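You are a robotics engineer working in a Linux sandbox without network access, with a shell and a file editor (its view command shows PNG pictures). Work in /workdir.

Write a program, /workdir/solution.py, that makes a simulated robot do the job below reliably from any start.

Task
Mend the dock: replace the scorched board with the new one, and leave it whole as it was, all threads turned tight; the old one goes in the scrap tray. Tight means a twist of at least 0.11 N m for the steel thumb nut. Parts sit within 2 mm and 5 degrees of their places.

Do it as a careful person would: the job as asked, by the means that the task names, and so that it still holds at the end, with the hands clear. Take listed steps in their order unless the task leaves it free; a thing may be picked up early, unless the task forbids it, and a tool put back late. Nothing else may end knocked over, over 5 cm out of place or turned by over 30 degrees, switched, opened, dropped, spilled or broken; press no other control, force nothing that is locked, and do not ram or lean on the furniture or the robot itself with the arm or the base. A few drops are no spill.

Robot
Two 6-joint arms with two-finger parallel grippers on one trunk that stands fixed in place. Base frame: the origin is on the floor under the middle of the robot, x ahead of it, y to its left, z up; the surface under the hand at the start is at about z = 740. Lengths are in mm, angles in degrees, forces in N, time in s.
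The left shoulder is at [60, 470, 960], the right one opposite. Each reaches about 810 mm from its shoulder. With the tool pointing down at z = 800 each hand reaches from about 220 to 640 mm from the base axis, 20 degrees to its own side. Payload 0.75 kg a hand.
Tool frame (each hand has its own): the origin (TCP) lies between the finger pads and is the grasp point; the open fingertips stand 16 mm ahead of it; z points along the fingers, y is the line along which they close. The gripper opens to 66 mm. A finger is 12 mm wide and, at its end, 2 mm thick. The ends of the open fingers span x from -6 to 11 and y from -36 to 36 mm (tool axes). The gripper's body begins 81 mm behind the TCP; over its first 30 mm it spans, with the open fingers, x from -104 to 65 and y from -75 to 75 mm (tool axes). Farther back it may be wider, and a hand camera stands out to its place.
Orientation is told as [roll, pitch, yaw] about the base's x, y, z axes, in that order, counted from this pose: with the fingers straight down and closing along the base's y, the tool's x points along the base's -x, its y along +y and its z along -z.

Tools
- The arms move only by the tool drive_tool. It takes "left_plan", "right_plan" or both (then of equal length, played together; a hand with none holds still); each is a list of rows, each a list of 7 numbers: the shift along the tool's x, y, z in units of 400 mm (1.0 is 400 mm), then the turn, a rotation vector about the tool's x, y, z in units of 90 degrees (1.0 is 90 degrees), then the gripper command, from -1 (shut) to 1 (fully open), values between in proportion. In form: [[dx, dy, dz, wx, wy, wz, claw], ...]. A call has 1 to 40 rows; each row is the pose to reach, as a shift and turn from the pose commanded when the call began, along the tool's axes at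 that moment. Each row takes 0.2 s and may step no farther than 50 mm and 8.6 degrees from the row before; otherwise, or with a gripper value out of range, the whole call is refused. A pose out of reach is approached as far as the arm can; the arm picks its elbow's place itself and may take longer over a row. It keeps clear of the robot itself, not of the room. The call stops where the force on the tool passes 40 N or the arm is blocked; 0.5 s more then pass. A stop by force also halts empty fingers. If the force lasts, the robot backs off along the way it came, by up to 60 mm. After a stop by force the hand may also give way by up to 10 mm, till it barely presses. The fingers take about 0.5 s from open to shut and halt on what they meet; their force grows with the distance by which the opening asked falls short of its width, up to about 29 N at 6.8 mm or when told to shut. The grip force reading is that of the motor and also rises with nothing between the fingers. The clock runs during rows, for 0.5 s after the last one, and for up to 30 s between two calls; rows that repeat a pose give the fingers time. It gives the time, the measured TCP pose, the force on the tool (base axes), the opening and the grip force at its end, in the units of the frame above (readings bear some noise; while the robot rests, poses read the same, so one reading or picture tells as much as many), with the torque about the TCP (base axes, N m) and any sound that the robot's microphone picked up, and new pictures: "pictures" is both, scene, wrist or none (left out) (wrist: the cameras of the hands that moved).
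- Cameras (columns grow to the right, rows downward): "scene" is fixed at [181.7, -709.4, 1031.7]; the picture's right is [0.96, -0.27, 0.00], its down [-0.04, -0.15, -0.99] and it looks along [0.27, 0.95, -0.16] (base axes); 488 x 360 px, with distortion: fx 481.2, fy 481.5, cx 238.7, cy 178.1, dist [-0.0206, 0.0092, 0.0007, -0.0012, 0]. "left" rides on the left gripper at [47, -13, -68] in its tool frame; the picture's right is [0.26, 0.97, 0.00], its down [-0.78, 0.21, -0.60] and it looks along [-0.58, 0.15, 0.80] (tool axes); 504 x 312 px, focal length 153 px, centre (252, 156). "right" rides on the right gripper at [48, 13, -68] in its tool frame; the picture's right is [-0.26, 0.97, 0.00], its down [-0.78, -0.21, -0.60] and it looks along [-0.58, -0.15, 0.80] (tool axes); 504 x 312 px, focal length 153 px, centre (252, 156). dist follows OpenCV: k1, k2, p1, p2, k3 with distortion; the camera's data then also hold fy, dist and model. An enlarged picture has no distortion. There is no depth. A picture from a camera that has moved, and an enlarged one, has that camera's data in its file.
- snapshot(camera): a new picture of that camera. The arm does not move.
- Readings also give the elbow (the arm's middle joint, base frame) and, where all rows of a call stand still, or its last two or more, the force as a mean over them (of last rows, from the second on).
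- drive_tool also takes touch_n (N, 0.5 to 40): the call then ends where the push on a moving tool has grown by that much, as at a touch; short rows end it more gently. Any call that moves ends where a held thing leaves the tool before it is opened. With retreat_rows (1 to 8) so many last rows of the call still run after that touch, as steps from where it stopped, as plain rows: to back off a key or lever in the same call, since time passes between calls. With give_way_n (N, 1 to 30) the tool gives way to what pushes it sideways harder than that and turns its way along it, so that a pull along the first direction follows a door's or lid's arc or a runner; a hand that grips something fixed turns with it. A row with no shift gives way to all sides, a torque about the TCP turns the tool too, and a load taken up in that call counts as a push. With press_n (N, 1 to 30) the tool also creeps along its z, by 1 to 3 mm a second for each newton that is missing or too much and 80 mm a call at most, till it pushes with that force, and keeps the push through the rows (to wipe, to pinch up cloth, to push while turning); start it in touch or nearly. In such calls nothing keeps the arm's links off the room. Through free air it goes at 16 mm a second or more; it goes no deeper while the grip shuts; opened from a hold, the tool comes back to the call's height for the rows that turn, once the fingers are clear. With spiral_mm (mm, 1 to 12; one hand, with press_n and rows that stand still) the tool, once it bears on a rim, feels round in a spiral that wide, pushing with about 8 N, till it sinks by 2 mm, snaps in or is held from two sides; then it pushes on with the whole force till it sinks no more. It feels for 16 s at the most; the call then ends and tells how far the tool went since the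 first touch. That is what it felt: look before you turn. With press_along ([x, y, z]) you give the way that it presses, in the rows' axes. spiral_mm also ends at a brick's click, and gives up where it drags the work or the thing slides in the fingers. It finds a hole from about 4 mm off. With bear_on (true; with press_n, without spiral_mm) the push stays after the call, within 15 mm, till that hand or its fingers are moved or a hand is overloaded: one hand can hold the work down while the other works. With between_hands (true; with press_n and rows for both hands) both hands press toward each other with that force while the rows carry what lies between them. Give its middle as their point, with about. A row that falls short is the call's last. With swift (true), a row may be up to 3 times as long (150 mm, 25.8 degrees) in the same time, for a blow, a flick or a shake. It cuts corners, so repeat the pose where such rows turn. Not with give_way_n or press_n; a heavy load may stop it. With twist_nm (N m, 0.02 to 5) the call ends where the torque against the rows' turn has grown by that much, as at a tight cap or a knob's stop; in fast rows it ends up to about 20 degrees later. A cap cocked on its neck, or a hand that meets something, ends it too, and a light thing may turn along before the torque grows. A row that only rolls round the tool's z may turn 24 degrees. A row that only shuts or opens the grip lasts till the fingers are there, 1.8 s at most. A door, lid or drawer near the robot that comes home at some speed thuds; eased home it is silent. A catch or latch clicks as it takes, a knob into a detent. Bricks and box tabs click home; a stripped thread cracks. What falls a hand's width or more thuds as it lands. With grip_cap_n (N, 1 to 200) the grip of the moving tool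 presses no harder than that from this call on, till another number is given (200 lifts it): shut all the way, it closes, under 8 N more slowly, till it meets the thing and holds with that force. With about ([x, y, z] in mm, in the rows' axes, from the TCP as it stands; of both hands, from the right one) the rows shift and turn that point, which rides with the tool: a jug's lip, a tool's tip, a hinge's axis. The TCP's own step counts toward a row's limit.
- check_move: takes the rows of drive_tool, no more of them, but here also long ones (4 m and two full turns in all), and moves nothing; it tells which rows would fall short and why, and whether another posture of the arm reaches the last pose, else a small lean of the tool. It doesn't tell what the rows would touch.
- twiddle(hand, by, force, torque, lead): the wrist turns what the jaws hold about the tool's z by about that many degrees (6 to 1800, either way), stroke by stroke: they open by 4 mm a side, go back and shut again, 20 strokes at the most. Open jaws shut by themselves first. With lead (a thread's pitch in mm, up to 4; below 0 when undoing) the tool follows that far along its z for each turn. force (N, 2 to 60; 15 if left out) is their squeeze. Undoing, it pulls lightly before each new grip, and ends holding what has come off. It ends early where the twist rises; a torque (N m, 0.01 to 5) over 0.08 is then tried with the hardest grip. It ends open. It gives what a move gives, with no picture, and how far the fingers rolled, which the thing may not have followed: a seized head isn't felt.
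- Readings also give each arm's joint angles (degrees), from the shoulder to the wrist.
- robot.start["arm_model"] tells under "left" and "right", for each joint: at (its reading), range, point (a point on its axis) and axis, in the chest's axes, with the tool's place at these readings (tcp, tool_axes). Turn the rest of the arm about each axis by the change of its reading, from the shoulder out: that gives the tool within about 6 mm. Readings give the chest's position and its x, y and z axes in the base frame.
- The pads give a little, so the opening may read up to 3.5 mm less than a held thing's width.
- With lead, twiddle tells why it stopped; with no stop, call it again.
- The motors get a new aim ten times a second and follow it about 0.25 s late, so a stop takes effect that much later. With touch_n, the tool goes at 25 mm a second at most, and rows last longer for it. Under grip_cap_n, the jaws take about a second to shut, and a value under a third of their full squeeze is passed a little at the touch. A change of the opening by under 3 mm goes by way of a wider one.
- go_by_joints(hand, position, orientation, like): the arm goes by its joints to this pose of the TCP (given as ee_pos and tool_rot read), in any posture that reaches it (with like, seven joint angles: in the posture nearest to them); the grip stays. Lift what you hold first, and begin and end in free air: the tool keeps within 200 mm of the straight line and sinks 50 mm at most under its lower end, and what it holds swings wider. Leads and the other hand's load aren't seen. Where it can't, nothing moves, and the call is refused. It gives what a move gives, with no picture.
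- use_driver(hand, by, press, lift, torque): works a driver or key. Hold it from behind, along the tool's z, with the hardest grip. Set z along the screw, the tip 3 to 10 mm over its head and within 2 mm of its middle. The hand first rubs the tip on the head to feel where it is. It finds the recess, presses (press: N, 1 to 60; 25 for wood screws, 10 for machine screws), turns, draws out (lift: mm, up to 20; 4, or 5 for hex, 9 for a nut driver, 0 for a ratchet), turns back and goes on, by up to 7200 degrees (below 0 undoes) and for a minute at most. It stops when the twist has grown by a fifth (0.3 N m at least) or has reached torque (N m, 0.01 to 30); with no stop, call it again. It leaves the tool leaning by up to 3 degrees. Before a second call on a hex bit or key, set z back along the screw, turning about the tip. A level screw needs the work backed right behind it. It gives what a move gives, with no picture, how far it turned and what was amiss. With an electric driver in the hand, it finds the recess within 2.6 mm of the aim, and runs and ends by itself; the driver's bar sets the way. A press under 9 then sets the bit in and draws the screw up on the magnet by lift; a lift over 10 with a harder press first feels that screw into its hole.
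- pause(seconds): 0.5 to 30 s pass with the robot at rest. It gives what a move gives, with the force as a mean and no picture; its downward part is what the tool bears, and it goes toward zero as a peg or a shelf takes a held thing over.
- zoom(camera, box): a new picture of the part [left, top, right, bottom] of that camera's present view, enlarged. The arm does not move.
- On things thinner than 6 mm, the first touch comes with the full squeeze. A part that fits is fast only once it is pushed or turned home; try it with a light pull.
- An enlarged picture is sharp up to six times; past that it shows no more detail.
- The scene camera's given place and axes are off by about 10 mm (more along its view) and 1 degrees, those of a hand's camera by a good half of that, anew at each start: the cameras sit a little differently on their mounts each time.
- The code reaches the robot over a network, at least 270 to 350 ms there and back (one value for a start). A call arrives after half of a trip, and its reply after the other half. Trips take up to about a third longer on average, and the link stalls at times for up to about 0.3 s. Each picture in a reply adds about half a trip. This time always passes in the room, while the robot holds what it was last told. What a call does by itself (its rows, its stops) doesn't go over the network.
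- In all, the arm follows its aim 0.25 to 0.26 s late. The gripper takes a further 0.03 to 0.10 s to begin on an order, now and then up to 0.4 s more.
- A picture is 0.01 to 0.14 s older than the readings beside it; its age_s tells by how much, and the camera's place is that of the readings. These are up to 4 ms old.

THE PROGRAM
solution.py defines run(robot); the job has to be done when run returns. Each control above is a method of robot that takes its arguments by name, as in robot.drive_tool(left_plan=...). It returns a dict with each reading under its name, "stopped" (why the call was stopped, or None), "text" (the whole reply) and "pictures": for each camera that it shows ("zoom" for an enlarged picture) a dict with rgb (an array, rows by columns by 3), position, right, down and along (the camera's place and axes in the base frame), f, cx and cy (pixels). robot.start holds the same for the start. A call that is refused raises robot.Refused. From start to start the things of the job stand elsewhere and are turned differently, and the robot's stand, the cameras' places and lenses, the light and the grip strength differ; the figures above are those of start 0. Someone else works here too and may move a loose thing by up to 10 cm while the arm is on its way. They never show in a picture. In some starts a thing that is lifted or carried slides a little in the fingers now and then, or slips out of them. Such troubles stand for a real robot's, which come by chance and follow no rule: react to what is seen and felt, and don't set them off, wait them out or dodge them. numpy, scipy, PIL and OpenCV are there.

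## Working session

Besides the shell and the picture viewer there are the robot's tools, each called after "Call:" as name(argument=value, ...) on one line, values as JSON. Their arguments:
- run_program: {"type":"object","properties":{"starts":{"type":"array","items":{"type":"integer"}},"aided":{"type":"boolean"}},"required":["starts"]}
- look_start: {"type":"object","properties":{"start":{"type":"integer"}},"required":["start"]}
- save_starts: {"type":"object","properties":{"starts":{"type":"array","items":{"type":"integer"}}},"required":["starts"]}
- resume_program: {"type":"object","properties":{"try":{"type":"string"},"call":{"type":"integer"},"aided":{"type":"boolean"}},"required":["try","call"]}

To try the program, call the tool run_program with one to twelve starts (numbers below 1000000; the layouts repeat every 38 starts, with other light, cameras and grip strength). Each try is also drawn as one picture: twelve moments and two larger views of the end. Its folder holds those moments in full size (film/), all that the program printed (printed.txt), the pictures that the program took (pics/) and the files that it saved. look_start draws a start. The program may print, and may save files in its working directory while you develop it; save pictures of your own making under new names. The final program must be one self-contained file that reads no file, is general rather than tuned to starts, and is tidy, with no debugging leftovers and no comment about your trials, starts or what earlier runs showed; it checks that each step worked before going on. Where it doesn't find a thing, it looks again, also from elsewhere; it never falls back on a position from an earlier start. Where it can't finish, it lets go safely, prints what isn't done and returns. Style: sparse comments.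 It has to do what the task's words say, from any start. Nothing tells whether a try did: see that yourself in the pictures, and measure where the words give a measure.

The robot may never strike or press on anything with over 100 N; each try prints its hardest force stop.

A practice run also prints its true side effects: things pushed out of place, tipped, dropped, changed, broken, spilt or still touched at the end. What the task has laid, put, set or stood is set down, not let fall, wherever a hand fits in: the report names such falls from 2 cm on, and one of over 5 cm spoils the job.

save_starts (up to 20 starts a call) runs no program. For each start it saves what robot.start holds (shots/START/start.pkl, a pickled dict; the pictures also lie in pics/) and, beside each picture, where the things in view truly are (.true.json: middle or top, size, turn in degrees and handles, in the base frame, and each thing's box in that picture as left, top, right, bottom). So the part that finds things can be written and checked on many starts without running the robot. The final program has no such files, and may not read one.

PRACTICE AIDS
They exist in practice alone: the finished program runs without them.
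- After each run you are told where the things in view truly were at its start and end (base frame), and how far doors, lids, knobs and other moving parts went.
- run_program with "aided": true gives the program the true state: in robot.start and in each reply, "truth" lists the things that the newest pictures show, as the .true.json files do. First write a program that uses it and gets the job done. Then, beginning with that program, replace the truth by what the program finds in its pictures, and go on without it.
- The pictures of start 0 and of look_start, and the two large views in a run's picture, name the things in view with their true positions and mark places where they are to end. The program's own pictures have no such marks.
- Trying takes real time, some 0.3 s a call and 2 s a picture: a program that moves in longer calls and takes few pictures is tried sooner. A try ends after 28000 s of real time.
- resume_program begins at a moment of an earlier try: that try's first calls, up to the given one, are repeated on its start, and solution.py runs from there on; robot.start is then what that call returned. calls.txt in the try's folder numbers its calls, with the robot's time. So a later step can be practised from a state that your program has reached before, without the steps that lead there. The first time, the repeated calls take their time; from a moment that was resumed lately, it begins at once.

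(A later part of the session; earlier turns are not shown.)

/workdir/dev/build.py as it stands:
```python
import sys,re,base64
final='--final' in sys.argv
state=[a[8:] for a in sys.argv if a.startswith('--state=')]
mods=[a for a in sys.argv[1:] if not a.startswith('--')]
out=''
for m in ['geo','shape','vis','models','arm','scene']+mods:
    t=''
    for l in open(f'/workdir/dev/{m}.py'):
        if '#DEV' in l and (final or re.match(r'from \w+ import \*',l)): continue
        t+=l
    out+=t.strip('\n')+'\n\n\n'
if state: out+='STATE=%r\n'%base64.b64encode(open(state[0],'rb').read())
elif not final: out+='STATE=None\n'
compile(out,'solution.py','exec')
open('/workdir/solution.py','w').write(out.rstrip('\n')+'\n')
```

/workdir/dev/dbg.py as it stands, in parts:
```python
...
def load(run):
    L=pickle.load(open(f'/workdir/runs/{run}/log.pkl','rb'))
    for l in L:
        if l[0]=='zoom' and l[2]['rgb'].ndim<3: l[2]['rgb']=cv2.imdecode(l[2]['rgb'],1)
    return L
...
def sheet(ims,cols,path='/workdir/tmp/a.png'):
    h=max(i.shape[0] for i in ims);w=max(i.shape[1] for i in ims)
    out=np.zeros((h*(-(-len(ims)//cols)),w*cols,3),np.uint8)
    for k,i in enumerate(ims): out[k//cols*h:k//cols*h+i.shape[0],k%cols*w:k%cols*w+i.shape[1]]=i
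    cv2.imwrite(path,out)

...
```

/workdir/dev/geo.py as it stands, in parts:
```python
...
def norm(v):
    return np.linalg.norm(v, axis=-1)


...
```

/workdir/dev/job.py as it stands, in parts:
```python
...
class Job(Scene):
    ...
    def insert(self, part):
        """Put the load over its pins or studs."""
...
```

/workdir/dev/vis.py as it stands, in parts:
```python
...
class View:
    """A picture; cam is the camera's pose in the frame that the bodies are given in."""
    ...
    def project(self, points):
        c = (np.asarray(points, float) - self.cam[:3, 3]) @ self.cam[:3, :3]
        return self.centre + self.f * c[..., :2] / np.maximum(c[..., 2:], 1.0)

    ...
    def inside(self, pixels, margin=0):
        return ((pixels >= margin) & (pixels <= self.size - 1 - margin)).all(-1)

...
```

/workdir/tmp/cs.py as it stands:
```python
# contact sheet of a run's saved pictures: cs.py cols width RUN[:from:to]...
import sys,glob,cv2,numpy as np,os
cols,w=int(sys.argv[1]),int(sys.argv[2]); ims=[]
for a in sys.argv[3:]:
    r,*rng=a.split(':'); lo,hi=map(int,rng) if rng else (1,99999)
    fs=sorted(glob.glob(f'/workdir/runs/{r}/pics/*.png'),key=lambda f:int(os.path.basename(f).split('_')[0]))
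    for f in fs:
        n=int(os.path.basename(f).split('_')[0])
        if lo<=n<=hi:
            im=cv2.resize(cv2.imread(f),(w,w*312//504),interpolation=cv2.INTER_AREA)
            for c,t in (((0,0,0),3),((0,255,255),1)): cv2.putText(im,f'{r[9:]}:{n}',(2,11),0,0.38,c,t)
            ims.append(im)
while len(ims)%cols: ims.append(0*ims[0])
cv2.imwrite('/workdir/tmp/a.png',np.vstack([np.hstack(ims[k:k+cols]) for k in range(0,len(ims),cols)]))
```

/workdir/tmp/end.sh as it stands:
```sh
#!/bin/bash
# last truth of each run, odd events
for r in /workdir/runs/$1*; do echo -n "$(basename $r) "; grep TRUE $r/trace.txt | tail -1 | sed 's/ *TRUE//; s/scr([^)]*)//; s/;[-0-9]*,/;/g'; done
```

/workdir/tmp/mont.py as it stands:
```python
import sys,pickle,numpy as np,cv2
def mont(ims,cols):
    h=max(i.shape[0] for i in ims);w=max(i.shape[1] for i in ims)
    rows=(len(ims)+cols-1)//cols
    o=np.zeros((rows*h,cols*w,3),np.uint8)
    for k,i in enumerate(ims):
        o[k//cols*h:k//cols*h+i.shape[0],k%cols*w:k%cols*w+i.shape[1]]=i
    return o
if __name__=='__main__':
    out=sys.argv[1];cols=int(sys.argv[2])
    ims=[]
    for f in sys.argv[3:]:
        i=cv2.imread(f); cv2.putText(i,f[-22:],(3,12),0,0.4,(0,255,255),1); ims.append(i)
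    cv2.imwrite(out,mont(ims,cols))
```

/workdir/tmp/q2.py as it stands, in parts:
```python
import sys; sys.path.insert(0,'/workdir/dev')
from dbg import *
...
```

View /workdir/tmp/b.png

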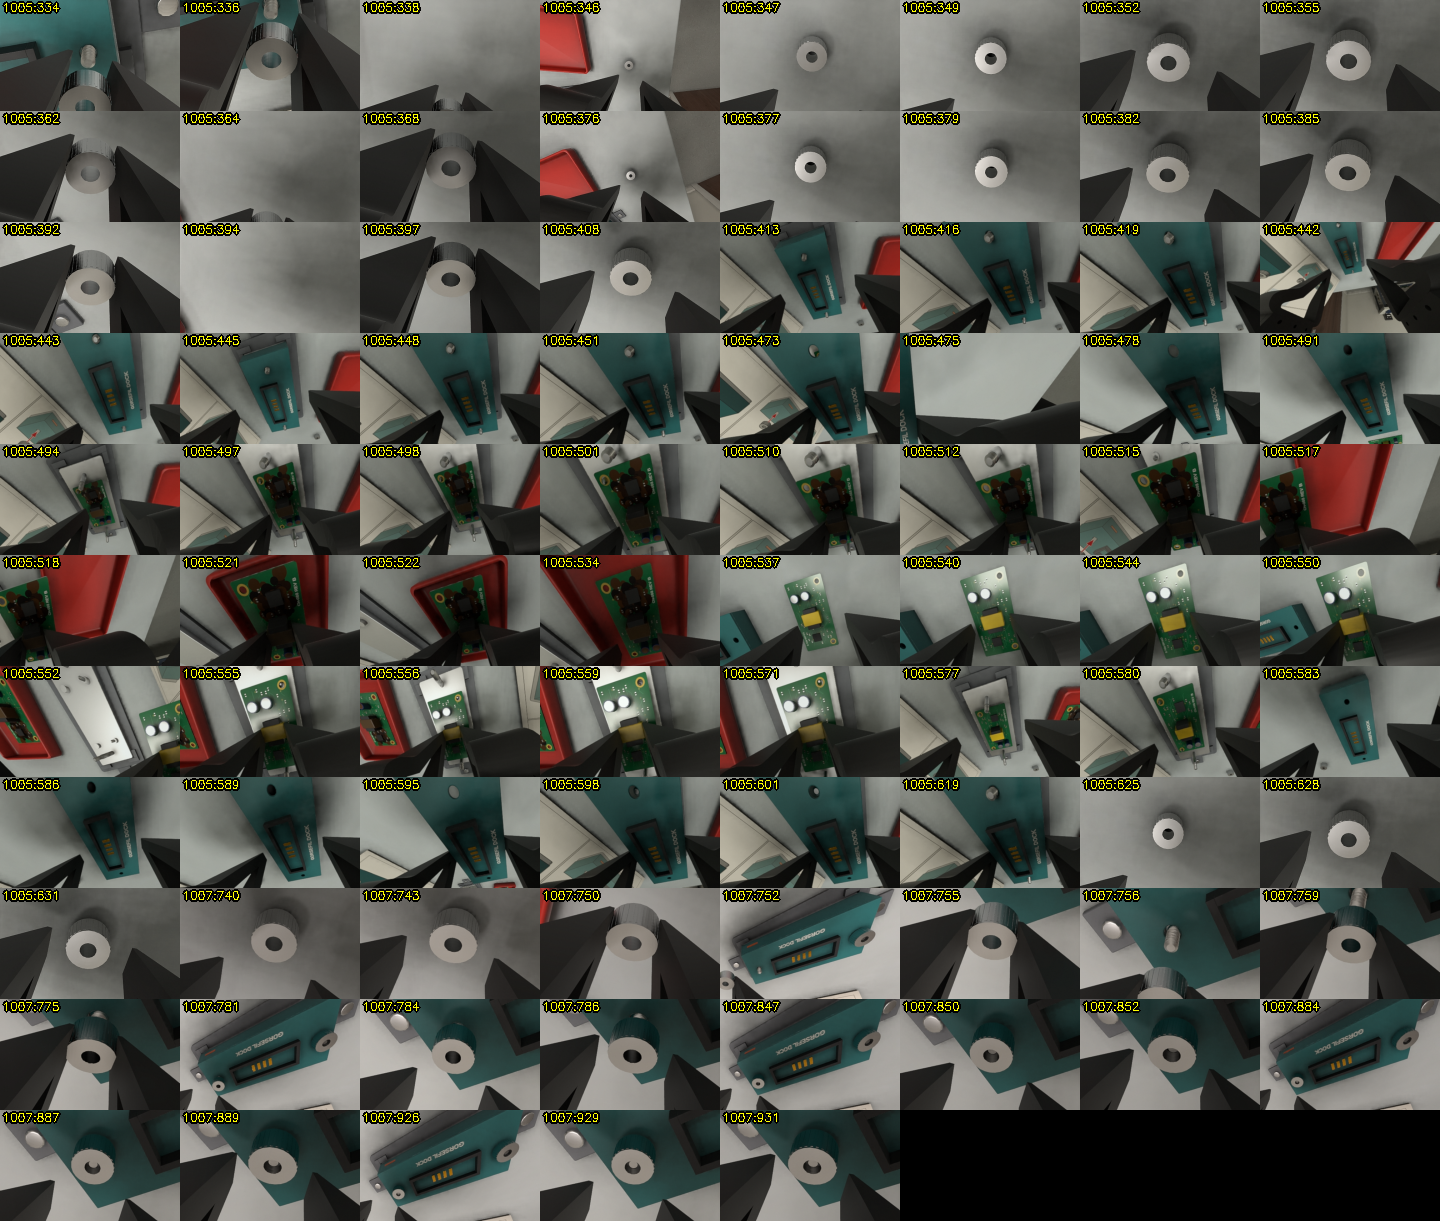

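View /workdir/tmp/a.png

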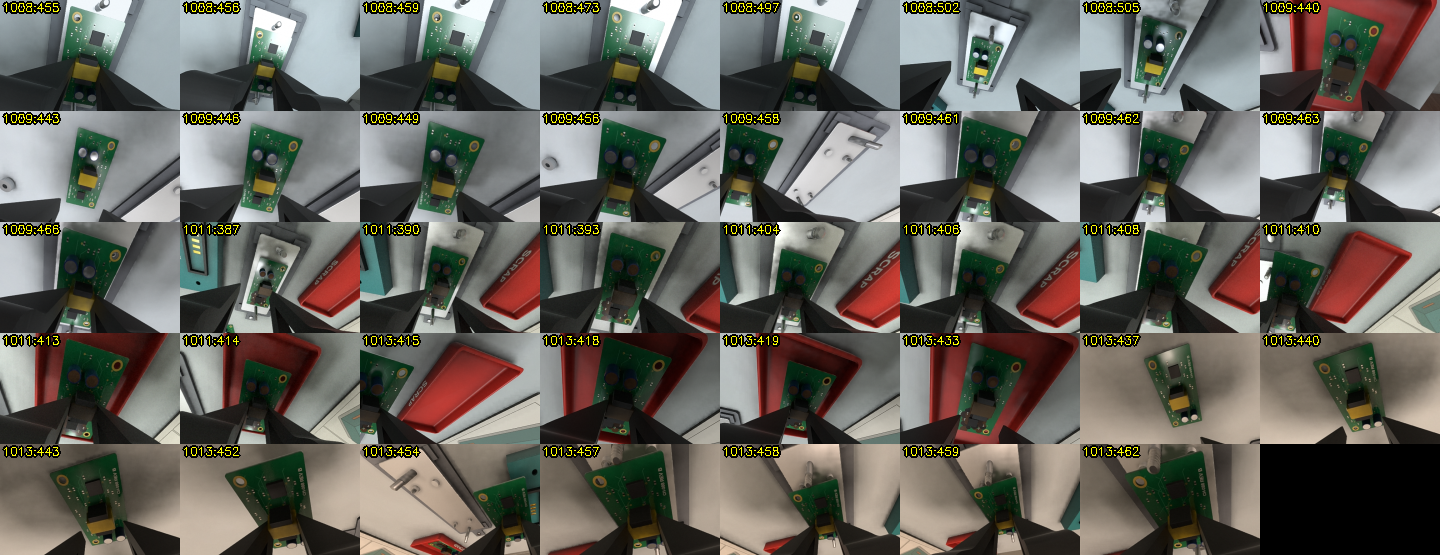

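```bash
cd /workdir; cat dev/e26.py; for r in runs/060*; do echo "== $r"; grep -v "^A thumb" $r/printed.txt | cut -c1-100 | tr '\n' '|'; echo; grep -A3 -i "drop" $r/trace.txt | grep -i "drop\|TRUE" | cut -c1-200; done; tmp/end.sh 060
```

```text
DROP=dict(armed=None,done=[],rng=None)
_take=Job.take; _follow=Arm.follow
def take(self,part,grasp):
    if DROP['rng'] is None: DROP['rng']=np.random.default_rng(int(abs(self.arms[0].robot.start['left_ee_pos'][0]*10)))
    rng=DROP['rng']; key=(self.done,)
    if key not in DROP['done'] and not STATE:
        DROP['done'].append(key)
        if rng.random()<PDROP[part.name]: DROP['armed']=(rng.choice(['rise','rise','travel']),rng.uniform(0.3,1),part.T[2,3])
    _take(self,part,grasp)
def follow(self,legs,opening=None,**o):
    a=DROP['armed']
    if a and self.load:
        end=legs[-1][0]; d=(end-self.goal)[:3,3]
        if a[0]=='rise' and len(legs)==2 and d[2]>4 or norm(d[:2])>40:
            DROP['armed']=None
            mid=pose(self.goal[:3,3]+a[1]*d,rot(a[1]*rotvec(end@inv(self.goal)))@self.goal[:3,:3])
            _follow(self,[(mid,8)])
            print('DROP',self.load.name,a,(self.T@self.held)[:3,3])
            self.grip(min(66,self.gap+8)); self.grip(0); self.shoot(); tr()
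            self.start_afresh()
            raise Failure('dropped')
    return _follow(self,legs,opening,**o)
Job.take=take; Arm.follow=follow
PDROP={'thumb nut':0.6,'cover':0.35,'new board':0.6,'scorched board':0.6}
== runs/060_start227
DROP thumb nut (np.str_('rise'), 0.3072226824453121, np.float64(779.0)) [ 432.15 -106.99  799.9 ]|Trying again: dropped.|DROP thumb nut (np.str_('travel'), 0.7328523701046459, np.float64(779.0)) [354.89  23.55 807.74]|Trying again: dropped.|DROP cover (np.str_('travel'), 0.43300837934171565, np.float64(752.0)) [414.22 -89.95 806.13]|Trying again: dropped.|DROP scorched board (np.str_('rise'), 0.4840306866629054, np.float64(757.0)) [432.83 -59.76 789.3 ]|Trying again: dropped.|DROP new board (np.str_('rise'), 0.49766809441426774, np.float64(740.0)) [ 494.21 -192.16  771.7 ]|Trying again: dropped.|DROP cover (np.str_('rise'), 0.36808622561292315, np.float64(740.0)) [291.43 -97.04 762.91]|Trying again: dropped.|DROP thumb nut (np.str_('rise'), 0.6249010283695144, np.float64(740.0)) [326.72  29.66 782.1 ]|Trying again: dropped.|
DROP thumb nut (np.str_('rise'), 0.3072226824453121, np.float64(779.0)) [ 432.15 -106.99  799.9 ]
      TRUE new(494 -192 748;-104,0) cov(431 -56 768;-90,0) ste(431 -1 784;-90,0) ste(430 -106 789;-45,0) bas(431 -56 766;-90,0) scr(461 90 754;23,5)
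Trying again: dropped.
      TRUE new(494 -192 748;-104,0) cov(431 -56 768;-90,0) ste(431 -1 784;-90,0) ste(430 -106 789;-45,0) bas(431 -56 766;-90,0) scr(461 90 754;23,5)
      TRUE new(494 -192 748;-104,0) cov(431 -56 768;-90,0) ste(431 -1 784;-90,0) ste(430 -106 789;-45,0) bas(431 -56 766;-90,0) scr(461 90 754;23,5)
DROP thumb nut (np.str_('travel'), 0.7328523701046459, np.float64(779.0)) [354.89  23.55 807.74]
      TRUE new(494 -192 748;-104,0) cov(429 -55 768;-90,0) ste(353 27 745;-56,0) ste(374 -225 745;-7,0) bas(430 -55 766;-90,0) scr(461 90 754;23,5)
Trying again: dropped.
      TRUE new(494 -192 748;-104,0) cov(429 -55 768;-90,0) ste(353 27 745;-56,0) ste(374 -225 745;-7,0) bas(430 -55 766;-90,0) scr(461 90 754;23,5)
      TRUE new(494 -192 748;-104,0) cov(429 -55 768;-90,0) ste(353 27 745;-56,0) ste(374 -225 745;-7,0) bas(430 -55 766;-90,0) scr(461 90 754;23,5)
DROP cover (np.str_('travel'), 0.43300837934171565, np.float64(752.0)) [414.22 -89.95 806.13]
      TRUE new(494 -192 748;-104,0) cov(404 -83 775;-81,34) ste(324 35 745;-59,0) ste(374 -225 745;-7,0) sco(429 -56 765;-90,0) bas(429 -55 766;-90,0) scr(461 90 754;23,5)
Trying again: dropped.
      TRUE new(494 -192 748;-104,0) cov(404 -83 775;-81,34) ste(324 35 745;-59,0) ste(374 -225 745;-7,0) sco(429 -56 765;-90,0) bas(429 -55 766;-90,0) scr(461 90 754;23,5)
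      TRUE new(494 -192 748;-104,0) cov(404 -83 775;-81,34) ste(324 35 745;-59,0) ste(374 -225 745;-7,0) sco(429 -56 765;-90,0) bas(429 -55 766;-90,0) scr(461 90 754;23,5)
DROP scorched board (np.str_('rise'), 0.4840306866629054, np.float64(757.0)) [432.83 -59.76 789.3 ]
      TRUE new(494 -192 748;-104,0) cov(293 -94 756;-90,0) ste(324 35 745;-59,0) ste(374 -225 745;-7,0) sco(426 -58 768;-91,12) bas(430 -56 766;-90,0) scr(461 90 754;23,5)
Trying again: dropped.
      TRUE new(494 -192 748;-104,0) cov(293 -94 756;-90,0) ste(324 35 745;-59,0) ste(374 -225 745;-7,0) sco(426 -58 768;-91,12) bas(430 -56 766;-90,0) scr(461 90 754;23,5)
      TRUE new(494 -192 748;-104,0) cov(293 -94 756;-90,0) ste(324 35 745;-59,0) ste(374 -225 745;-7,0) sco(426 -58 768;-91,12) bas(430 -56 766;-90,0) scr(461 90 754;23,5)
DROP new board (np.str_('rise'), 0.49766809441426774, np.float64(740.0)) [ 494.21 -192.16  771.7 ]
      TRUE new(494 -191 748;-104,0) cov(293 -94 756;-90,0) ste(324 35 745;-59,0) ste(374 -225 745;-7,0) bas(430 -56 766;-90,0) scr(461 90 754;23,5)
Trying again: dropped.
      TRUE new(494 -191 748;-104,0) cov(293 -94 756;-90,0) ste(324 35 745;-59,0) ste(374 -225 745;-7,0) bas(430 -56 766;-90,0) scr(461 90 754;23,5)
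      TRUE new(494 -191 748;-104,0) cov(293 -94 756;-90,0) ste(324 35 745;-59,0) ste(374 -225 745;-7,0) bas(430 -56 766;-90,0) scr(461 90 754;23,5)
DROP cover (np.str_('rise'), 0.36808622561292315, np.float64(740.0)) [291.43 -97.04 762.91]
      TRUE new(430 -56 765;-90,0) cov(290 -96 756;-85,0) ste(324 35 745;-59,0) ste(374 -225 745;-7,0) bas(430 -56 766;-90,0) scr(461 90 754;23,5)
Trying again: dropped.
      TRUE new(430 -56 765;-90,0) cov(290 -96 756;-85,0) ste(324 35 745;-59,0) ste(374 -225 745;-7,0) bas(430 -56 766;-90,0) scr(461 90 754;23,5)
      TRUE new(430 -56 765;-90,0) cov(290 -96 756;-85,0) ste(324 35 745;-59,0) ste(374 -225 745;-7,0) bas(430 -56 766;-90,0) scr(461 90 754;23,5)
DROP thumb nut (np.str_('rise'), 0.6249010283695144, np.float64(740.0)) [326.72  29.66 782.1 ]
      TRUE new(430 -56 765;-90,0) cov(430 -56 768;-90,0) ste(325 33 745;-58,0) ste(374 -225 745;-7,0) sco(462 90 756;23,5) bas(430 -55 766;-90,0) scr(461 90 754;23,5)
Trying again: dropped.
      TRUE new(430 -56 765;-90,0) cov(430 -56 768;-90,0) ste(325 33 745;-58,0) ste(374 -225 745;-7,0) sco(462 90 756;23,5) bas(430 -55 766;-90,0) scr(461 90 754;23,5)
      TRUE new(430 -56 765;-90,0) cov(430 -56 768;-90,0) ste(325 33 745;-58,0) ste(374 -225 745;-7,0) sco(462 90 756;23,5) bas(430 -55 766;-90,0) scr(461 90 754;23,5)
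== runs/060_start230
DROP thumb nut (np.str_('rise'), 0.3679636695562024, np.float64(779.0)) [427.64 103.   800.3 ]|Trying again: dropped.|DROP cover (np.str_('travel'), 0.8820047971903373, np.float64(752.0)) [397.96 108.33 807.3 ]|Trying again: dropped.|DROP scorched board (np.str_('rise'), 0.9878516746313537, np.float64(757.0)) [433.69  47.91 806.5 ]|Trying again: dropped.|DROP new board (np.str_('rise'), 0.5149629690300629, np.float64(740.0)) [282.78 -52.03 773.69]|Trying again: dropped.|DROP thumb nut (np.str_('travel'), 0.9182705982705128, np.float64(740.0)) [464.42  96.02 828.54]|Trying again: dropped.|FAILED tighten the second thumb nut the thumb nut is nowhere to be seen|
DROP thumb nut (np.str_('rise'), 0.3679636695562024, np.float64(779.0)) [427.64 103.   800.3 ]
      TRUE new(284 -54 748;-167,0) cov(430 45 768;-90,0) ste(430 100 789;-45,0) ste(390 -115 745;-42,0) bas(430 45 766;-90,0) scr(546 79 750;-99,0)
Trying again: dropped.
      TRUE new(284 -54 748;-167,0) cov(430 45 768;-90,0) ste(430 100 789;-45,0) ste(390 -115 745;-42,0) bas(430 45 766;-90,0) scr(546 79 750;-99,0)
      TRUE new(284 -54 748;-167,0) cov(430 45 768;-90,0) ste(430 100 789;-45,0) ste(390 -115 745;-42,0) bas(430 45 766;-90,0) scr(546 79 750;-99,0)
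DROP cover (np.str_('travel'), 0.8820047971903373, np.float64(752.0)) [397.96 108.33 807.3 ]
      TRUE new(284 -54 748;-167,0) cov(392 99 769;-108,34) ste(389 205 745;6,0) ste(390 -115 745;-42,0) sco(430 45 765;-90,0) bas(430 46 766;-90,0) scr(546 79 750;-99,0)
Trying again: dropped.
      TRUE new(284 -54 748;-167,0) cov(392 99 769;-108,34) ste(389 205 745;6,0) ste(390 -115 745;-42,0) sco(430 45 765;-90,0) bas(430 46 766;-90,0) scr(546 79 750;-99,0)
      TRUE new(284 -54 748;-167,0) cov(392 99 769;-108,34) ste(389 205 745;6,0) ste(390 -115 745;-42,0) sco(430 45 765;-90,0) bas(430 46 766;-90,0) scr(546 79 750;-99,0)
DROP scorched board (np.str_('rise'), 0.9878516746313537, np.float64(757.0)) [433.69  47.91 806.5 ]
      TRUE new(284 -54 748;-167,0) cov(298 94 756;-90,0) ste(389 205 745;6,0) ste(390 -115 745;-42,0) sco(430 45 765;-90,0) bas(431 45 766;-90,0) scr(546 79 750;-99,0)
Trying again: dropped.
      TRUE new(284 -54 748;-167,0) cov(298 94 756;-90,0) ste(389 205 745;6,0) ste(390 -115 745;-42,0) sco(430 45 765;-90,0) bas(431 45 766;-90,0) scr(546 79 750;-99,0)
      TRUE new(284 -54 748;-167,0) cov(298 94 756;-90,0) ste(389 205 745;6,0) ste(390 -115 745;-42,0) sco(430 45 765;-90,0) bas(431 45 766;-90,0) scr(546 79 750;-99,0)
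DROP new board (np.str_('rise'), 0.5149629690300629, np.float64(740.0)) [282.78 -52.03 773.69]
      TRUE new(284 -54 748;-166,0) cov(298 94 756;-90,0) ste(389 205 745;6,0) ste(390 -115 745;-42,0) bas(430 45 766;-90,0) scr(546 79 750;-99,0)
Trying again: dropped.
      TRUE new(284 -54 748;-166,0) cov(298 94 756;-90,0) ste(389 205 745;6,0) ste(390 -115 745;-42,0) bas(430 45 766;-90,0) scr(546 79 750;-99,0)
      TRUE new(284 -54 748;-166,0) cov(298 94 756;-90,0) ste(389 205 745;6,0) ste(390 -115 745;-42,0) bas(430 45 766;-90,0) scr(546 79 750;-99,0)
DROP thumb nut (np.str_('travel'), 0.9182705982705128, np.float64(740.0)) [464.42  96.02 828.54]
      TRUE new(430 46 765;-90,0) cov(429 46 768;-90,0) ste(478 32 748;68,53) ste(390 -115 745;-42,0) sco(547 80 752;-100,0) bas(430 46 766;-90,0) scr(547 79 750;-99,0)
Trying again: dropped.
      TRUE new(430 46 765;-90,0) cov(429 46 768;-90,0) ste(478 32 748;68,53) ste(390 -115 745;-42,0) sco(547 80 752;-100,0) bas(430 46 766;-90,0) scr(547 79 750;-99,0)
      TRUE new(430 46 765;-90,0) cov(429 46 768;-90,0) ste(478 32 748;68,53) ste(390 -115 745;-42,0) sco(547 80 752;-100,0) bas(430 46 766;-90,0) scr(547 79 750;-99,0)
== runs/060_start237
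DROP thumb nut (np.str_('rise'), 0.7292625817927638, np.float64(779.0)) [480.47   1.51 805.61]|Trying again: dropped.|DROP cover (np.str_('travel'), 0.9031095785451864, np.float64(740.0)) [470.51 -77.2  804.65]|Trying again: dropped.|DROP thumb nut (np.str_('rise'), 0.6981360428557777, np.float64(740.0)) [ 371.36 -130.27  784.21]|Trying again: dropped.|Trying again: the right arm fell short (stopped in row 12 (right hand): the held thing left the tool|FAILED tighten the first thumb nut the thumb nut is nowhere to be seen|
DROP thumb nut (np.str_('rise'), 0.7292625817927638, np.float64(779.0)) [480.47   1.51 805.61]
      TRUE new(320 12 748;144,0) cov(479 -54 768;-90,0) ste(479 1 789;-51,0) ste(372 -129 745;-43,0) bas(480 -54 766;-90,0) scr(609 38 750;-77,0)
Trying again: dropped.
      TRUE new(320 12 748;144,0) cov(479 -54 768;-90,0) ste(479 1 789;-51,0) ste(372 -129 745;-43,0) bas(480 -54 766;-90,0) scr(609 38 750;-77,0)
      TRUE new(320 12 748;144,0) cov(479 -54 768;-90,0) ste(479 1 789;-51,0) ste(372 -129 745;-43,0) bas(480 -54 766;-90,0) scr(609 38 750;-77,0)
DROP cover (np.str_('travel'), 0.9031095785451864, np.float64(740.0)) [470.51 -77.2  804.65]
      TRUE new(479 -55 765;-90,0) cov(472 -78 779;-90,4) ste(389 98 745;-4,0) ste(372 -129 745;-43,0) sco(607 46 752;-66,0) bas(479 -55 766;-90,0) scr(610 38 750;-77,0)
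Trying again: dropped.
      TRUE new(479 -55 765;-90,0) cov(472 -78 779;-90,4) ste(389 98 745;-4,0) ste(372 -129 745;-43,0) sco(607 46 752;-66,0) bas(479 -55 766;-90,0) scr(610 38 750;-77,0)
      TRUE new(479 -55 765;-90,0) cov(472 -78 779;-90,4) ste(389 98 745;-4,0) ste(372 -129 745;-43,0) sco(607 46 752;-66,0) bas(479 -55 766;-90,0) scr(610 38 750;-77,0)
DROP thumb nut (np.str_('rise'), 0.6981360428557777, np.float64(740.0)) [ 371.36 -130.27  784.21]
      TRUE new(480 -55 767;-91,3) cov(480 -55 770;-92,3) ste(480 0 787;-39,3) ste(371 -130 745;-43,0) sco(607 46 752;-66,0) bas(480 -55 769;-91,3) scr(610 38 750;-77,0)
Trying again: dropped.
      TRUE new(480 -55 767;-91,3) cov(480 -55 770;-92,3) ste(480 0 787;-39,3) ste(371 -130 745;-43,0) sco(607 46 752;-66,0) bas(480 -55 769;-91,3) scr(610 38 750;-77,0)
      TRUE new(480 -55 767;-91,3) cov(480 -55 770;-92,3) ste(480 0 787;-39,3) ste(371 -130 745;-43,0) sco(607 46 752;-66,0) bas(480 -55 769;-91,3) scr(610 38 750;-77,0)
== runs/060_start244
DROP thumb nut (np.str_('rise'), 0.34338557334213893, np.float64(779.0)) [381.87  38.25 800.  ]|Trying again: dropped.|FAILED take off the first thumb nut the thumb nut is nowhere to be seen|
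DROP thumb nut (np.str_('rise'), 0.34338557334213893, np.float64(779.0)) [381.87  38.25 800.  ]
      TRUE new(287 233 748;-87,0) cov(379 95 768;-90,0) ste(379 150 784;-90,0) ste(369 42 786;-76,90) bas(379 95 766;-90,0) scr(501 213 750;-101,0)
Trying again: dropped.
      TRUE new(287 233 748;-87,0) cov(379 95 768;-90,0) ste(379 150 784;-90,0) ste(369 42 786;-76,90) bas(379 95 766;-90,0) scr(501 213 750;-101,0)
      TRUE new(287 233 748;-87,0) cov(379 95 768;-90,0) ste(379 150 784;-90,0) ste(369 42 786;-76,90) bas(379 95 766;-90,0) scr(501 213 750;-101,0)
== runs/060_start250
DROP thumb nut (np.str_('rise'), 0.8895703427396542, np.float64(779.0)) [ 429.74 -103.59  806.4 ]|Trying again: dropped.|FAILED take off the first thumb nut the thumb nut is nowhere to be seen|
DROP thumb nut (np.str_('rise'), 0.8895703427396542, np.float64(779.0)) [ 429.74 -103.59  806.4 ]
      TRUE new(344 -220 748;-118,0) cov(430 -55 768;-90,0) ste(430 0 784;-90,0) ste(440 -101 786;-65,90) bas(430 -55 766;-90,0) scr(573 86 750;-81,0)
Trying again: dropped.
      TRUE new(344 -220 748;-118,0) cov(430 -55 768;-90,0) ste(430 0 784;-90,0) ste(440 -101 786;-65,90) bas(430 -55 766;-90,0) scr(573 86 750;-81,0)
      TRUE new(344 -220 748;-118,0) cov(430 -55 768;-90,0) ste(430 0 784;-90,0) ste(440 -101 786;-65,90) bas(430 -55 766;-90,0) scr(573 86 750;-81,0)
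== runs/060_start252
DROP thumb nut (np.str_('rise'), 0.9092405802493642, np.float64(779.0)) [383.99 194.18 805.7 ]|Trying again: dropped.|DROP scorched board (np.str_('travel'), 0.45365847480872046, np.float64(757.0)) [386.28 199.81 807.9|Trying again: dropped.|DROP new board (np.str_('rise'), 0.9286532264863125, np.float64(740.0)) [312.38 283.35 801.81]|Trying again: dropped.|DROP cover (np.str_('rise'), 0.41894729314969115, np.float64(740.0)) [326.18 -61.74 763.41]|Trying again: dropped.|DROP thumb nut (np.str_('rise'), 0.34545269976433934, np.float64(740.0)) [277.06  65.56 760.11]|Trying again: dropped.|DROP thumb nut (np.str_('rise'), 0.8376710600138226, np.float64(740.0)) [276.6  176.11 795.3 ]|Trying again: dropped.|
DROP thumb nut (np.str_('rise'), 0.9092405802493642, np.float64(779.0)) [383.99 194.18 805.7 ]
      TRUE new(309 287 748;-8,0) cov(380 144 768;-90,0) ste(380 200 789;95,0) ste(275 181 745;-54,0) bas(380 145 766;-90,0) scr(485 298 750;-89,0)
Trying again: dropped.
      TRUE new(309 287 748;-8,0) cov(380 144 768;-90,0) ste(380 200 789;95,0) ste(275 181 745;-54,0) bas(380 145 766;-90,0) scr(485 298 750;-89,0)
      TRUE new(309 287 748;-8,0) cov(380 144 768;-90,0) ste(380 200 789;95,0) ste(275 181 745;-54,0) bas(380 145 766;-90,0) scr(485 298 750;-89,0)
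DROP scorched board (np.str_('travel'), 0.45365847480872046, np.float64(757.0)) [386.28 199.81 807.91]
      TRUE new(309 287 748;-8,0) cov(325 -59 756;-59,0) ste(276 71 745;118,0) ste(275 181 745;-54,0) sco(404 239 755;-122,9) bas(380 145 766;-90,0) scr(486 298 750;-88,0)
Trying again: dropped.
      TRUE new(309 287 748;-8,0) cov(325 -59 756;-59,0) ste(276 71 745;118,0) ste(275 181 745;-54,0) sco(404 239 755;-122,9) bas(380 145 766;-90,0) scr(486 298 750;-88,0)
      TRUE new(309 287 748;-8,0) cov(325 -59 756;-59,0) ste(276 71 745;118,0) ste(275 181 745;-54,0) sco(404 239 755;-122,9) bas(380 145 766;-90,0) scr(486 298 750;-88,0)
DROP new board (np.str_('rise'), 0.9286532264863125, np.float64(740.0)) [312.38 283.35 801.81]
      TRUE new(310 288 748;-7,0) cov(325 -59 756;-59,0) ste(276 71 745;118,0) ste(275 181 745;-54,0) bas(380 145 766;-90,0) scr(486 298 750;-88,0)
Trying again: dropped.
      TRUE new(310 288 748;-7,0) cov(325 -59 756;-59,0) ste(276 71 745;118,0) ste(275 181 745;-54,0) bas(380 145 766;-90,0) scr(486 298 750;-88,0)
      TRUE new(310 288 748;-7,0) cov(325 -59 756;-59,0) ste(276 71 745;118,0) ste(275 181 745;-54,0) bas(380 145 766;-90,0) scr(486 298 750;-88,0)
DROP cover (np.str_('rise'), 0.41894729314969115, np.float64(740.0)) [326.18 -61.74 763.41]
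      TRUE new(381 146 765;-90,0) cov(312 -60 756;-48,0) ste(276 71 745;118,0) ste(275 181 745;-54,0) bas(380 145 766;-90,0) scr(486 298 750;-88,0)
Trying again: dropped.
      TRUE new(381 146 765;-90,0) cov(312 -60 756;-48,0) ste(276 71 745;118,0) ste(275 181 745;-54,0) bas(380 145 766;-90,0) scr(486 298 750;-88,0)
      TRUE new(381 146 765;-90,0) cov(312 -60 756;-48,0) ste(276 71 745;118,0) ste(275 181 745;-54,0) bas(380 145 766;-90,0) scr(486 298 750;-88,0)
DROP thumb nut (np.str_('rise'), 0.34545269976433934, np.float64(740.0)) [277.06  65.56 760.11]
      TRUE new(381 146 765;-90,0) cov(381 146 768;-90,0) ste(276 72 745;118,0) ste(275 181 745;-54,0) bas(380 145 766;-90,0) scr(486 298 750;-88,0)
Trying again: dropped.
      TRUE new(381 146 765;-90,0) cov(381 146 768;-90,0) ste(276 72 745;118,0) ste(275 181 745;-54,0) bas(380 145 766;-90,0) scr(486 298 750;-88,0)
      TRUE new(381 146 765;-90,0) cov(381 146 768;-90,0) ste(276 72 745;118,0) ste(275 181 745;-54,0) bas(380 145 766;-90,0) scr(486 298 750;-88,0)
DROP thumb nut (np.str_('rise'), 0.8376710600138226, np.float64(740.0)) [276.6  176.11 795.3 ]
      TRUE new(380 146 765;-91,0) cov(380 146 768;-91,0) ste(381 200 784;111,0) ste(275 182 745;-54,0) sco(488 299 752;92,0) bas(380 145 766;-91,0) scr(486 298 750;-88,0)
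Trying again: dropped.
      TRUE new(380 146 765;-91,0) cov(380 146 768;-91,0) ste(381 200 784;111,0) ste(275 182 745;-54,0) sco(488 299 752;92,0) bas(380 145 766;-91,0) scr(486 298 750;-88,0)
      TRUE new(380 146 765;-91,0) cov(380 146 768;-91,0) ste(381 200 784;111,0) ste(275 182 745;-54,0) sco(488 299 752;92,0) bas(380 145 766;-91,0) scr(486 298 750;-88,0)
== runs/060_start260
DROP thumb nut (np.str_('rise'), 0.6649377527378322, np.float64(779.0)) [380.59  42.16 804.3 ]|Trying again: dropped.|DROP thumb nut (np.str_('rise'), 0.37574867370645576, np.float64(740.0)) [259.9  -46.35 762.9 ]|Trying again: dropped.|DROP thumb nut (np.str_('travel'), 0.4135430177965363, np.float64(740.0)) [393.93 -97.23 814.36]|Trying again: dropped.|
DROP thumb nut (np.str_('rise'), 0.6649377527378322, np.float64(779.0)) [380.59  42.16 804.3 ]
      TRUE new(338 -74 748;99,0) cov(380 94 768;-90,0) ste(380 149 784;-90,0) ste(379 44 789;-34,0) bas(380 94 766;-90,0) scr(328 252 750;-158,0)
Trying again: dropped.
      TRUE new(338 -74 748;99,0) cov(380 94 768;-90,0) ste(380 149 784;-90,0) ste(379 44 789;-34,0) bas(380 94 766;-90,0) scr(328 252 750;-158,0)
      TRUE new(338 -74 748;99,0) cov(380 94 768;-90,0) ste(380 149 784;-90,0) ste(379 44 789;-34,0) bas(380 94 766;-90,0) scr(328 252 750;-158,0)
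DROP thumb nut (np.str_('rise'), 0.37574867370645576, np.float64(740.0)) [259.9  -46.35 762.9 ]
      TRUE new(381 95 765;-90,0) cov(381 94 768;-90,0) ste(260 -43 745;-67,0) ste(372 -175 745;-2,0) sco(328 253 752;23,0) bas(381 95 766;-90,0) scr(328 252 750;-158,0)
Trying again: dropped.
      TRUE new(381 95 765;-90,0) cov(381 94 768;-90,0) ste(260 -43 745;-67,0) ste(372 -175 745;-2,0) sco(328 253 752;23,0) bas(381 95 766;-90,0) scr(328 252 750;-158,0)
      TRUE new(381 95 765;-90,0) cov(381 94 768;-90,0) ste(260 -43 745;-67,0) ste(372 -175 745;-2,0) sco(328 253 752;23,0) bas(381 95 766;-90,0) scr(328 252 750;-158,0)
DROP thumb nut (np.str_('travel'), 0.4135430177965363, np.float64(740.0)) [393.93 -97.23 814.36]
      TRUE new(380 95 765;-91,0) cov(380 95 768;-90,0) ste(381 150 784;-72,0) ste(394 -95 745;3,0) sco(328 253 752;23,0) bas(380 95 766;-90,0) scr(328 252 750;-158,0)
Trying again: dropped.
      TRUE new(380 95 765;-91,0) cov(380 95 768;-90,0) ste(381 150 784;-72,0) ste(394 -95 745;3,0) sco(328 253 752;23,0) bas(380 95 766;-90,0) scr(328 252 750;-158,0)
      TRUE new(380 95 765;-91,0) cov(380 95 768;-90,0) ste(381 150 784;-72,0) ste(394 -95 745;3,0) sco(328 253 752;23,0) bas(380 95 766;-90,0) scr(328 252 750;-158,0)
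== runs/060_start263
DROP thumb nut (np.str_('rise'), 0.35969206406925663, np.float64(779.0)) [481.98  -9.19 798.89]|Trying again: dropped.|FAILED take off the first thumb nut the thumb nut is nowhere to be seen|
DROP thumb nut (np.str_('rise'), 0.35969206406925663, np.float64(779.0)) [481.98  -9.19 798.89]
      TRUE new(332 -1 748;29,0) cov(479 44 768;-90,0) ste(480 99 784;-90,0) ste(509 -44 747;73,90) bas(479 44 766;-90,0) scr(358 168 750;-53,0)
Trying again: dropped.
      TRUE new(332 -1 748;29,0) cov(479 44 768;-90,0) ste(480 99 784;-90,0) ste(509 -44 747;73,90) bas(479 44 766;-90,0) scr(358 168 750;-53,0)
      TRUE new(332 -1 748;29,0) cov(479 44 768;-90,0) ste(480 99 784;-90,0) ste(509 -44 747;73,90) bas(479 44 766;-90,0) scr(358 168 750;-53,0)
060_start227  new(430 -55 765;0) cov(430 -56 768;0) ste(431 0 784;0) ste(430 -105 784;0) bas(430 -55 766;0) 
060_start230  new(430 46 765;0) cov(429 46 768;0) ste(478 32 748;53) ste(390 -115 745;0) sco(547 80 752;0) bas(430 46 766;0) 
060_start237  new(481 -56 765;0) cov(481 -56 768;0) ste(481 0 784;0) ste(471 -107 786;89) bas(481 -55 766;0) 
060_start244  new(287 233 748;0) cov(379 95 768;0) ste(379 150 784;0) ste(369 42 786;90) bas(379 95 766;0) 
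060_start250  new(344 -220 748;0) cov(430 -55 768;0) ste(430 0 784;0) ste(440 -101 786;90) bas(430 -55 766;0) 
060_start252  new(380 146 765;0) cov(380 146 768;0) ste(381 200 784;0) ste(380 95 784;0) bas(380 145 766;0) 
060_start260  new(380 95 765;0) cov(380 95 768;0) ste(380 150 784;0) ste(380 45 784;0) bas(380 95 766;0) 
060_start263  new(332 -1 748;0) cov(479 44 768;0) ste(480 99 784;0) ste(509 -44 747;90) bas(479 44 766;0) 
```

```bash
cd /workdir; for r in 244 250 263 230; do ls runs/060_start$r/pics | grep png | tail -14 | tr '\n' ' ' | sed 's/_zoom.png//g'; echo; done; python3 tmp/cs.py 6 250 060_start244:160:200 060_start263:160:200
```

```text
241 242 243 245 246 247 248 249 250 253 254 255 256 257 
231 232 233 234 235 237 238 239 240 242 243 244 246 247 
234 236 237 238 239 240 241 244 245 246 247 248 249 250 
766 767 768 770 771 772 774 775 776 778 779 780 781 782 
```

View /workdir/tmp/a.png

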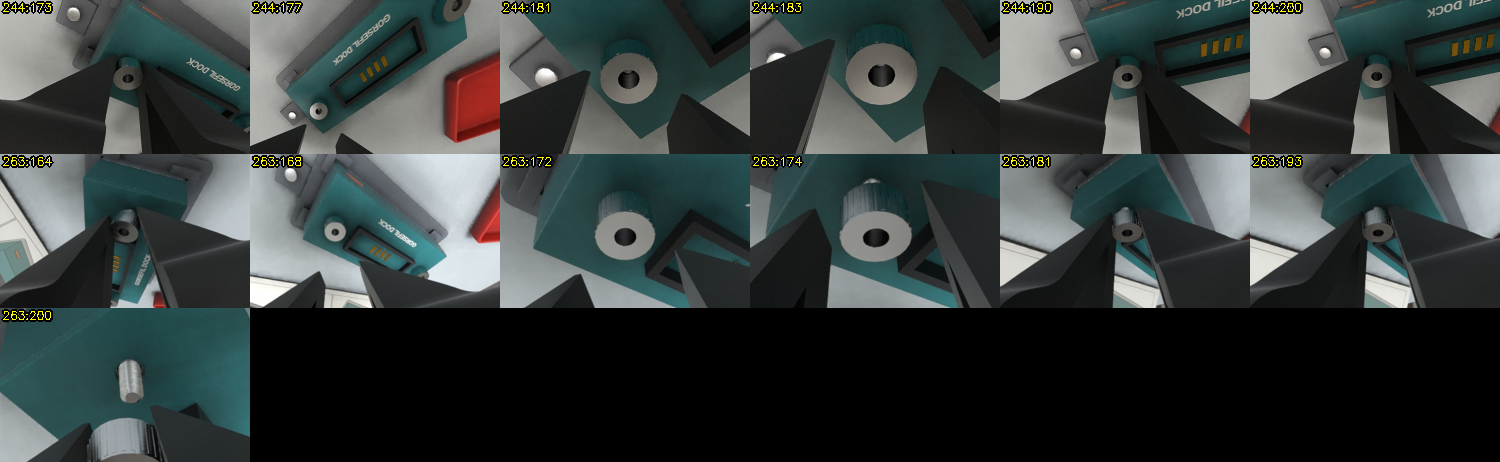

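```bash
cd /workdir/dev; cat > ../tmp/q3.py <<'E'
import sys; sys.path.insert(0,'/workdir/dev')
from dbg import *
from models import *
ims=[]
for run in ('060_start244','060_start250','060_start263','060_start230','060_start237'):
  L=load(run); c=[]
  for i,l in enumerate(L):
    if l[0]!='zoom' or not l[3]['truth']: continue
    for t in l[3]['truth']:
        if 'nut' in t['name'] and t['tilt']>30:
            v=View(l[2],l[4]@l[3]['mount'],l[3]['tint']); p=v.project(np.array(t['centre'])); s=v.f/norm(t['centre']-v.cam[:3,3])
            if v.inside(p,8*s):
                M=np.array([[5/s,0,125-p[0]*5/s],[0,5/s,125-p[1]*5/s]])
                im=cv2.warpAffine(np.clip(v.rgb[...,::-1],0,255).astype(np.uint8),M,(250,250),flags=cv2.INTER_CUBIC)
                cv2.putText(im,f'{run[9:]} {i+1} {s:.1f}',(3,12),0,0.42,(0,255,255),1); c.append((s,im))
  ims+=([x[1] for x in sorted(c,key=lambda x:-x[0])[:6]]+[np.zeros((250,250,3),np.uint8)]*6)[:6]
sheet(ims,6)
E
python3 ../tmp/q3.py
```

```text
(no output)
```

View /workdir/tmp/a.png

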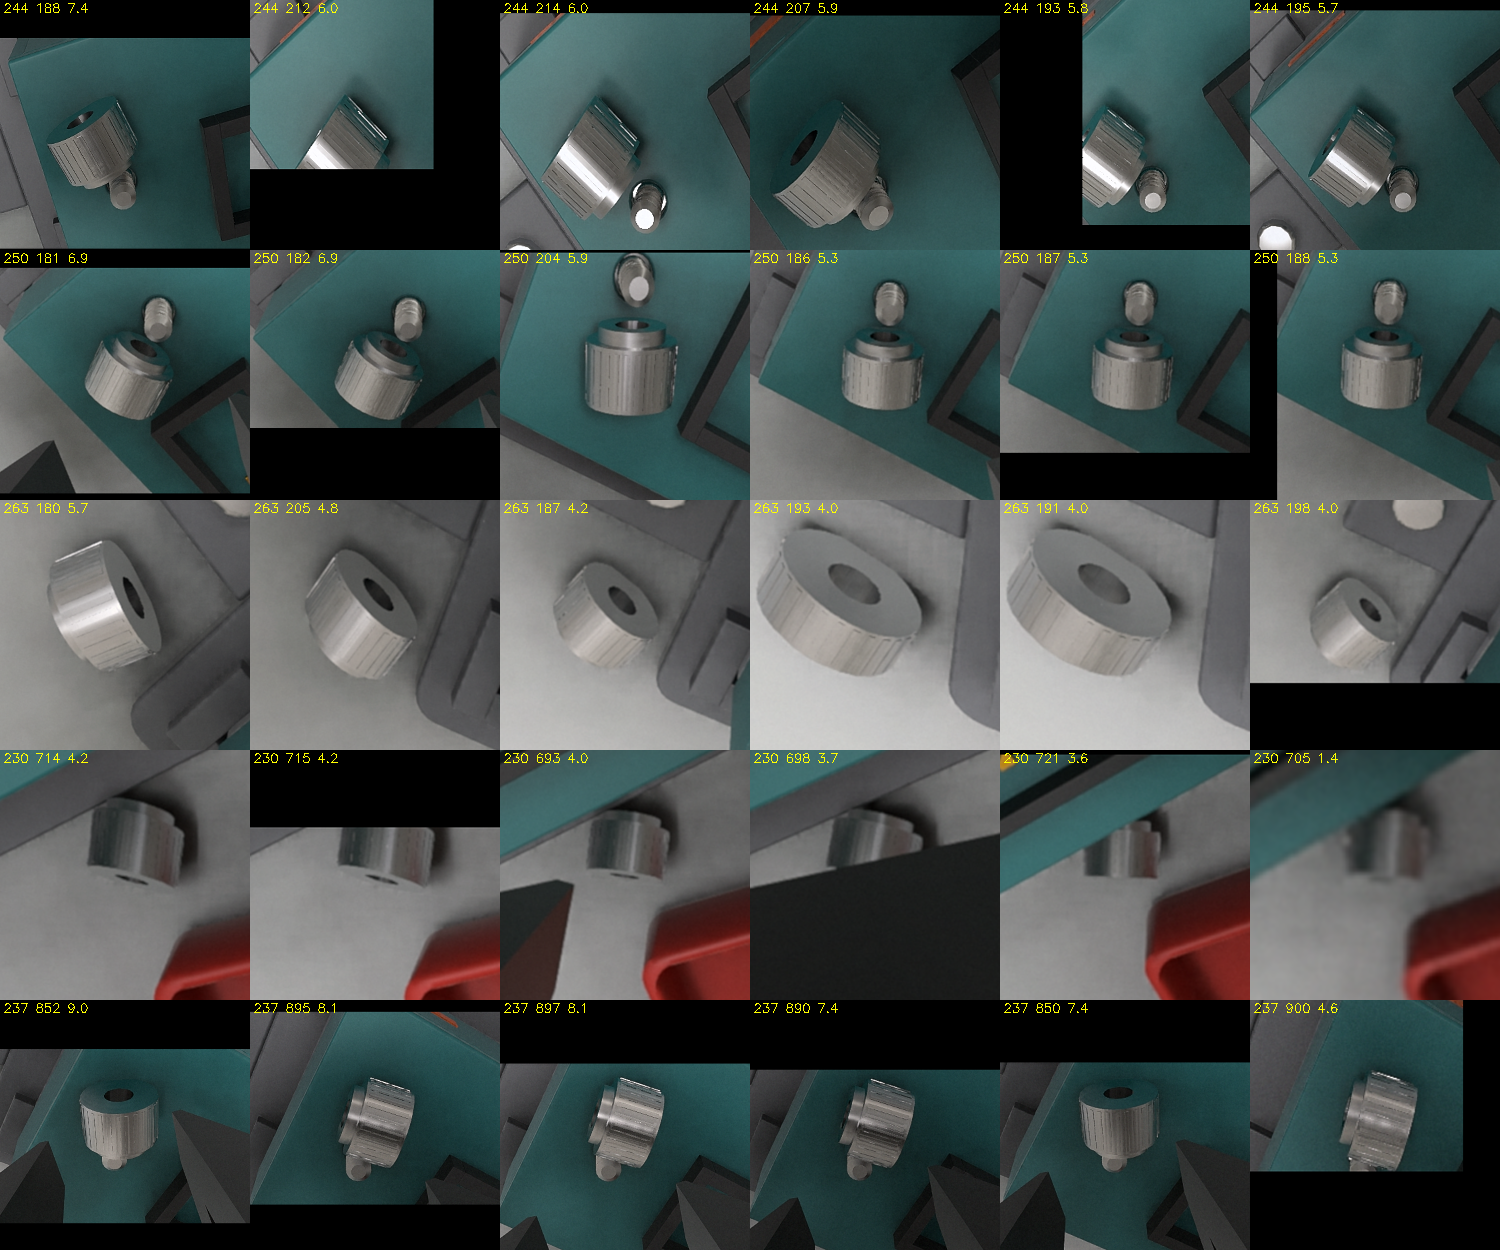

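```bash
cd /workdir; python3 tmp/cs.py 8 180 065_start1009:480:500 065_start1011:420:432 065_start1013:470:490; cd dev; python3 build.py devlib job devrun
```

```text
(no output)
```

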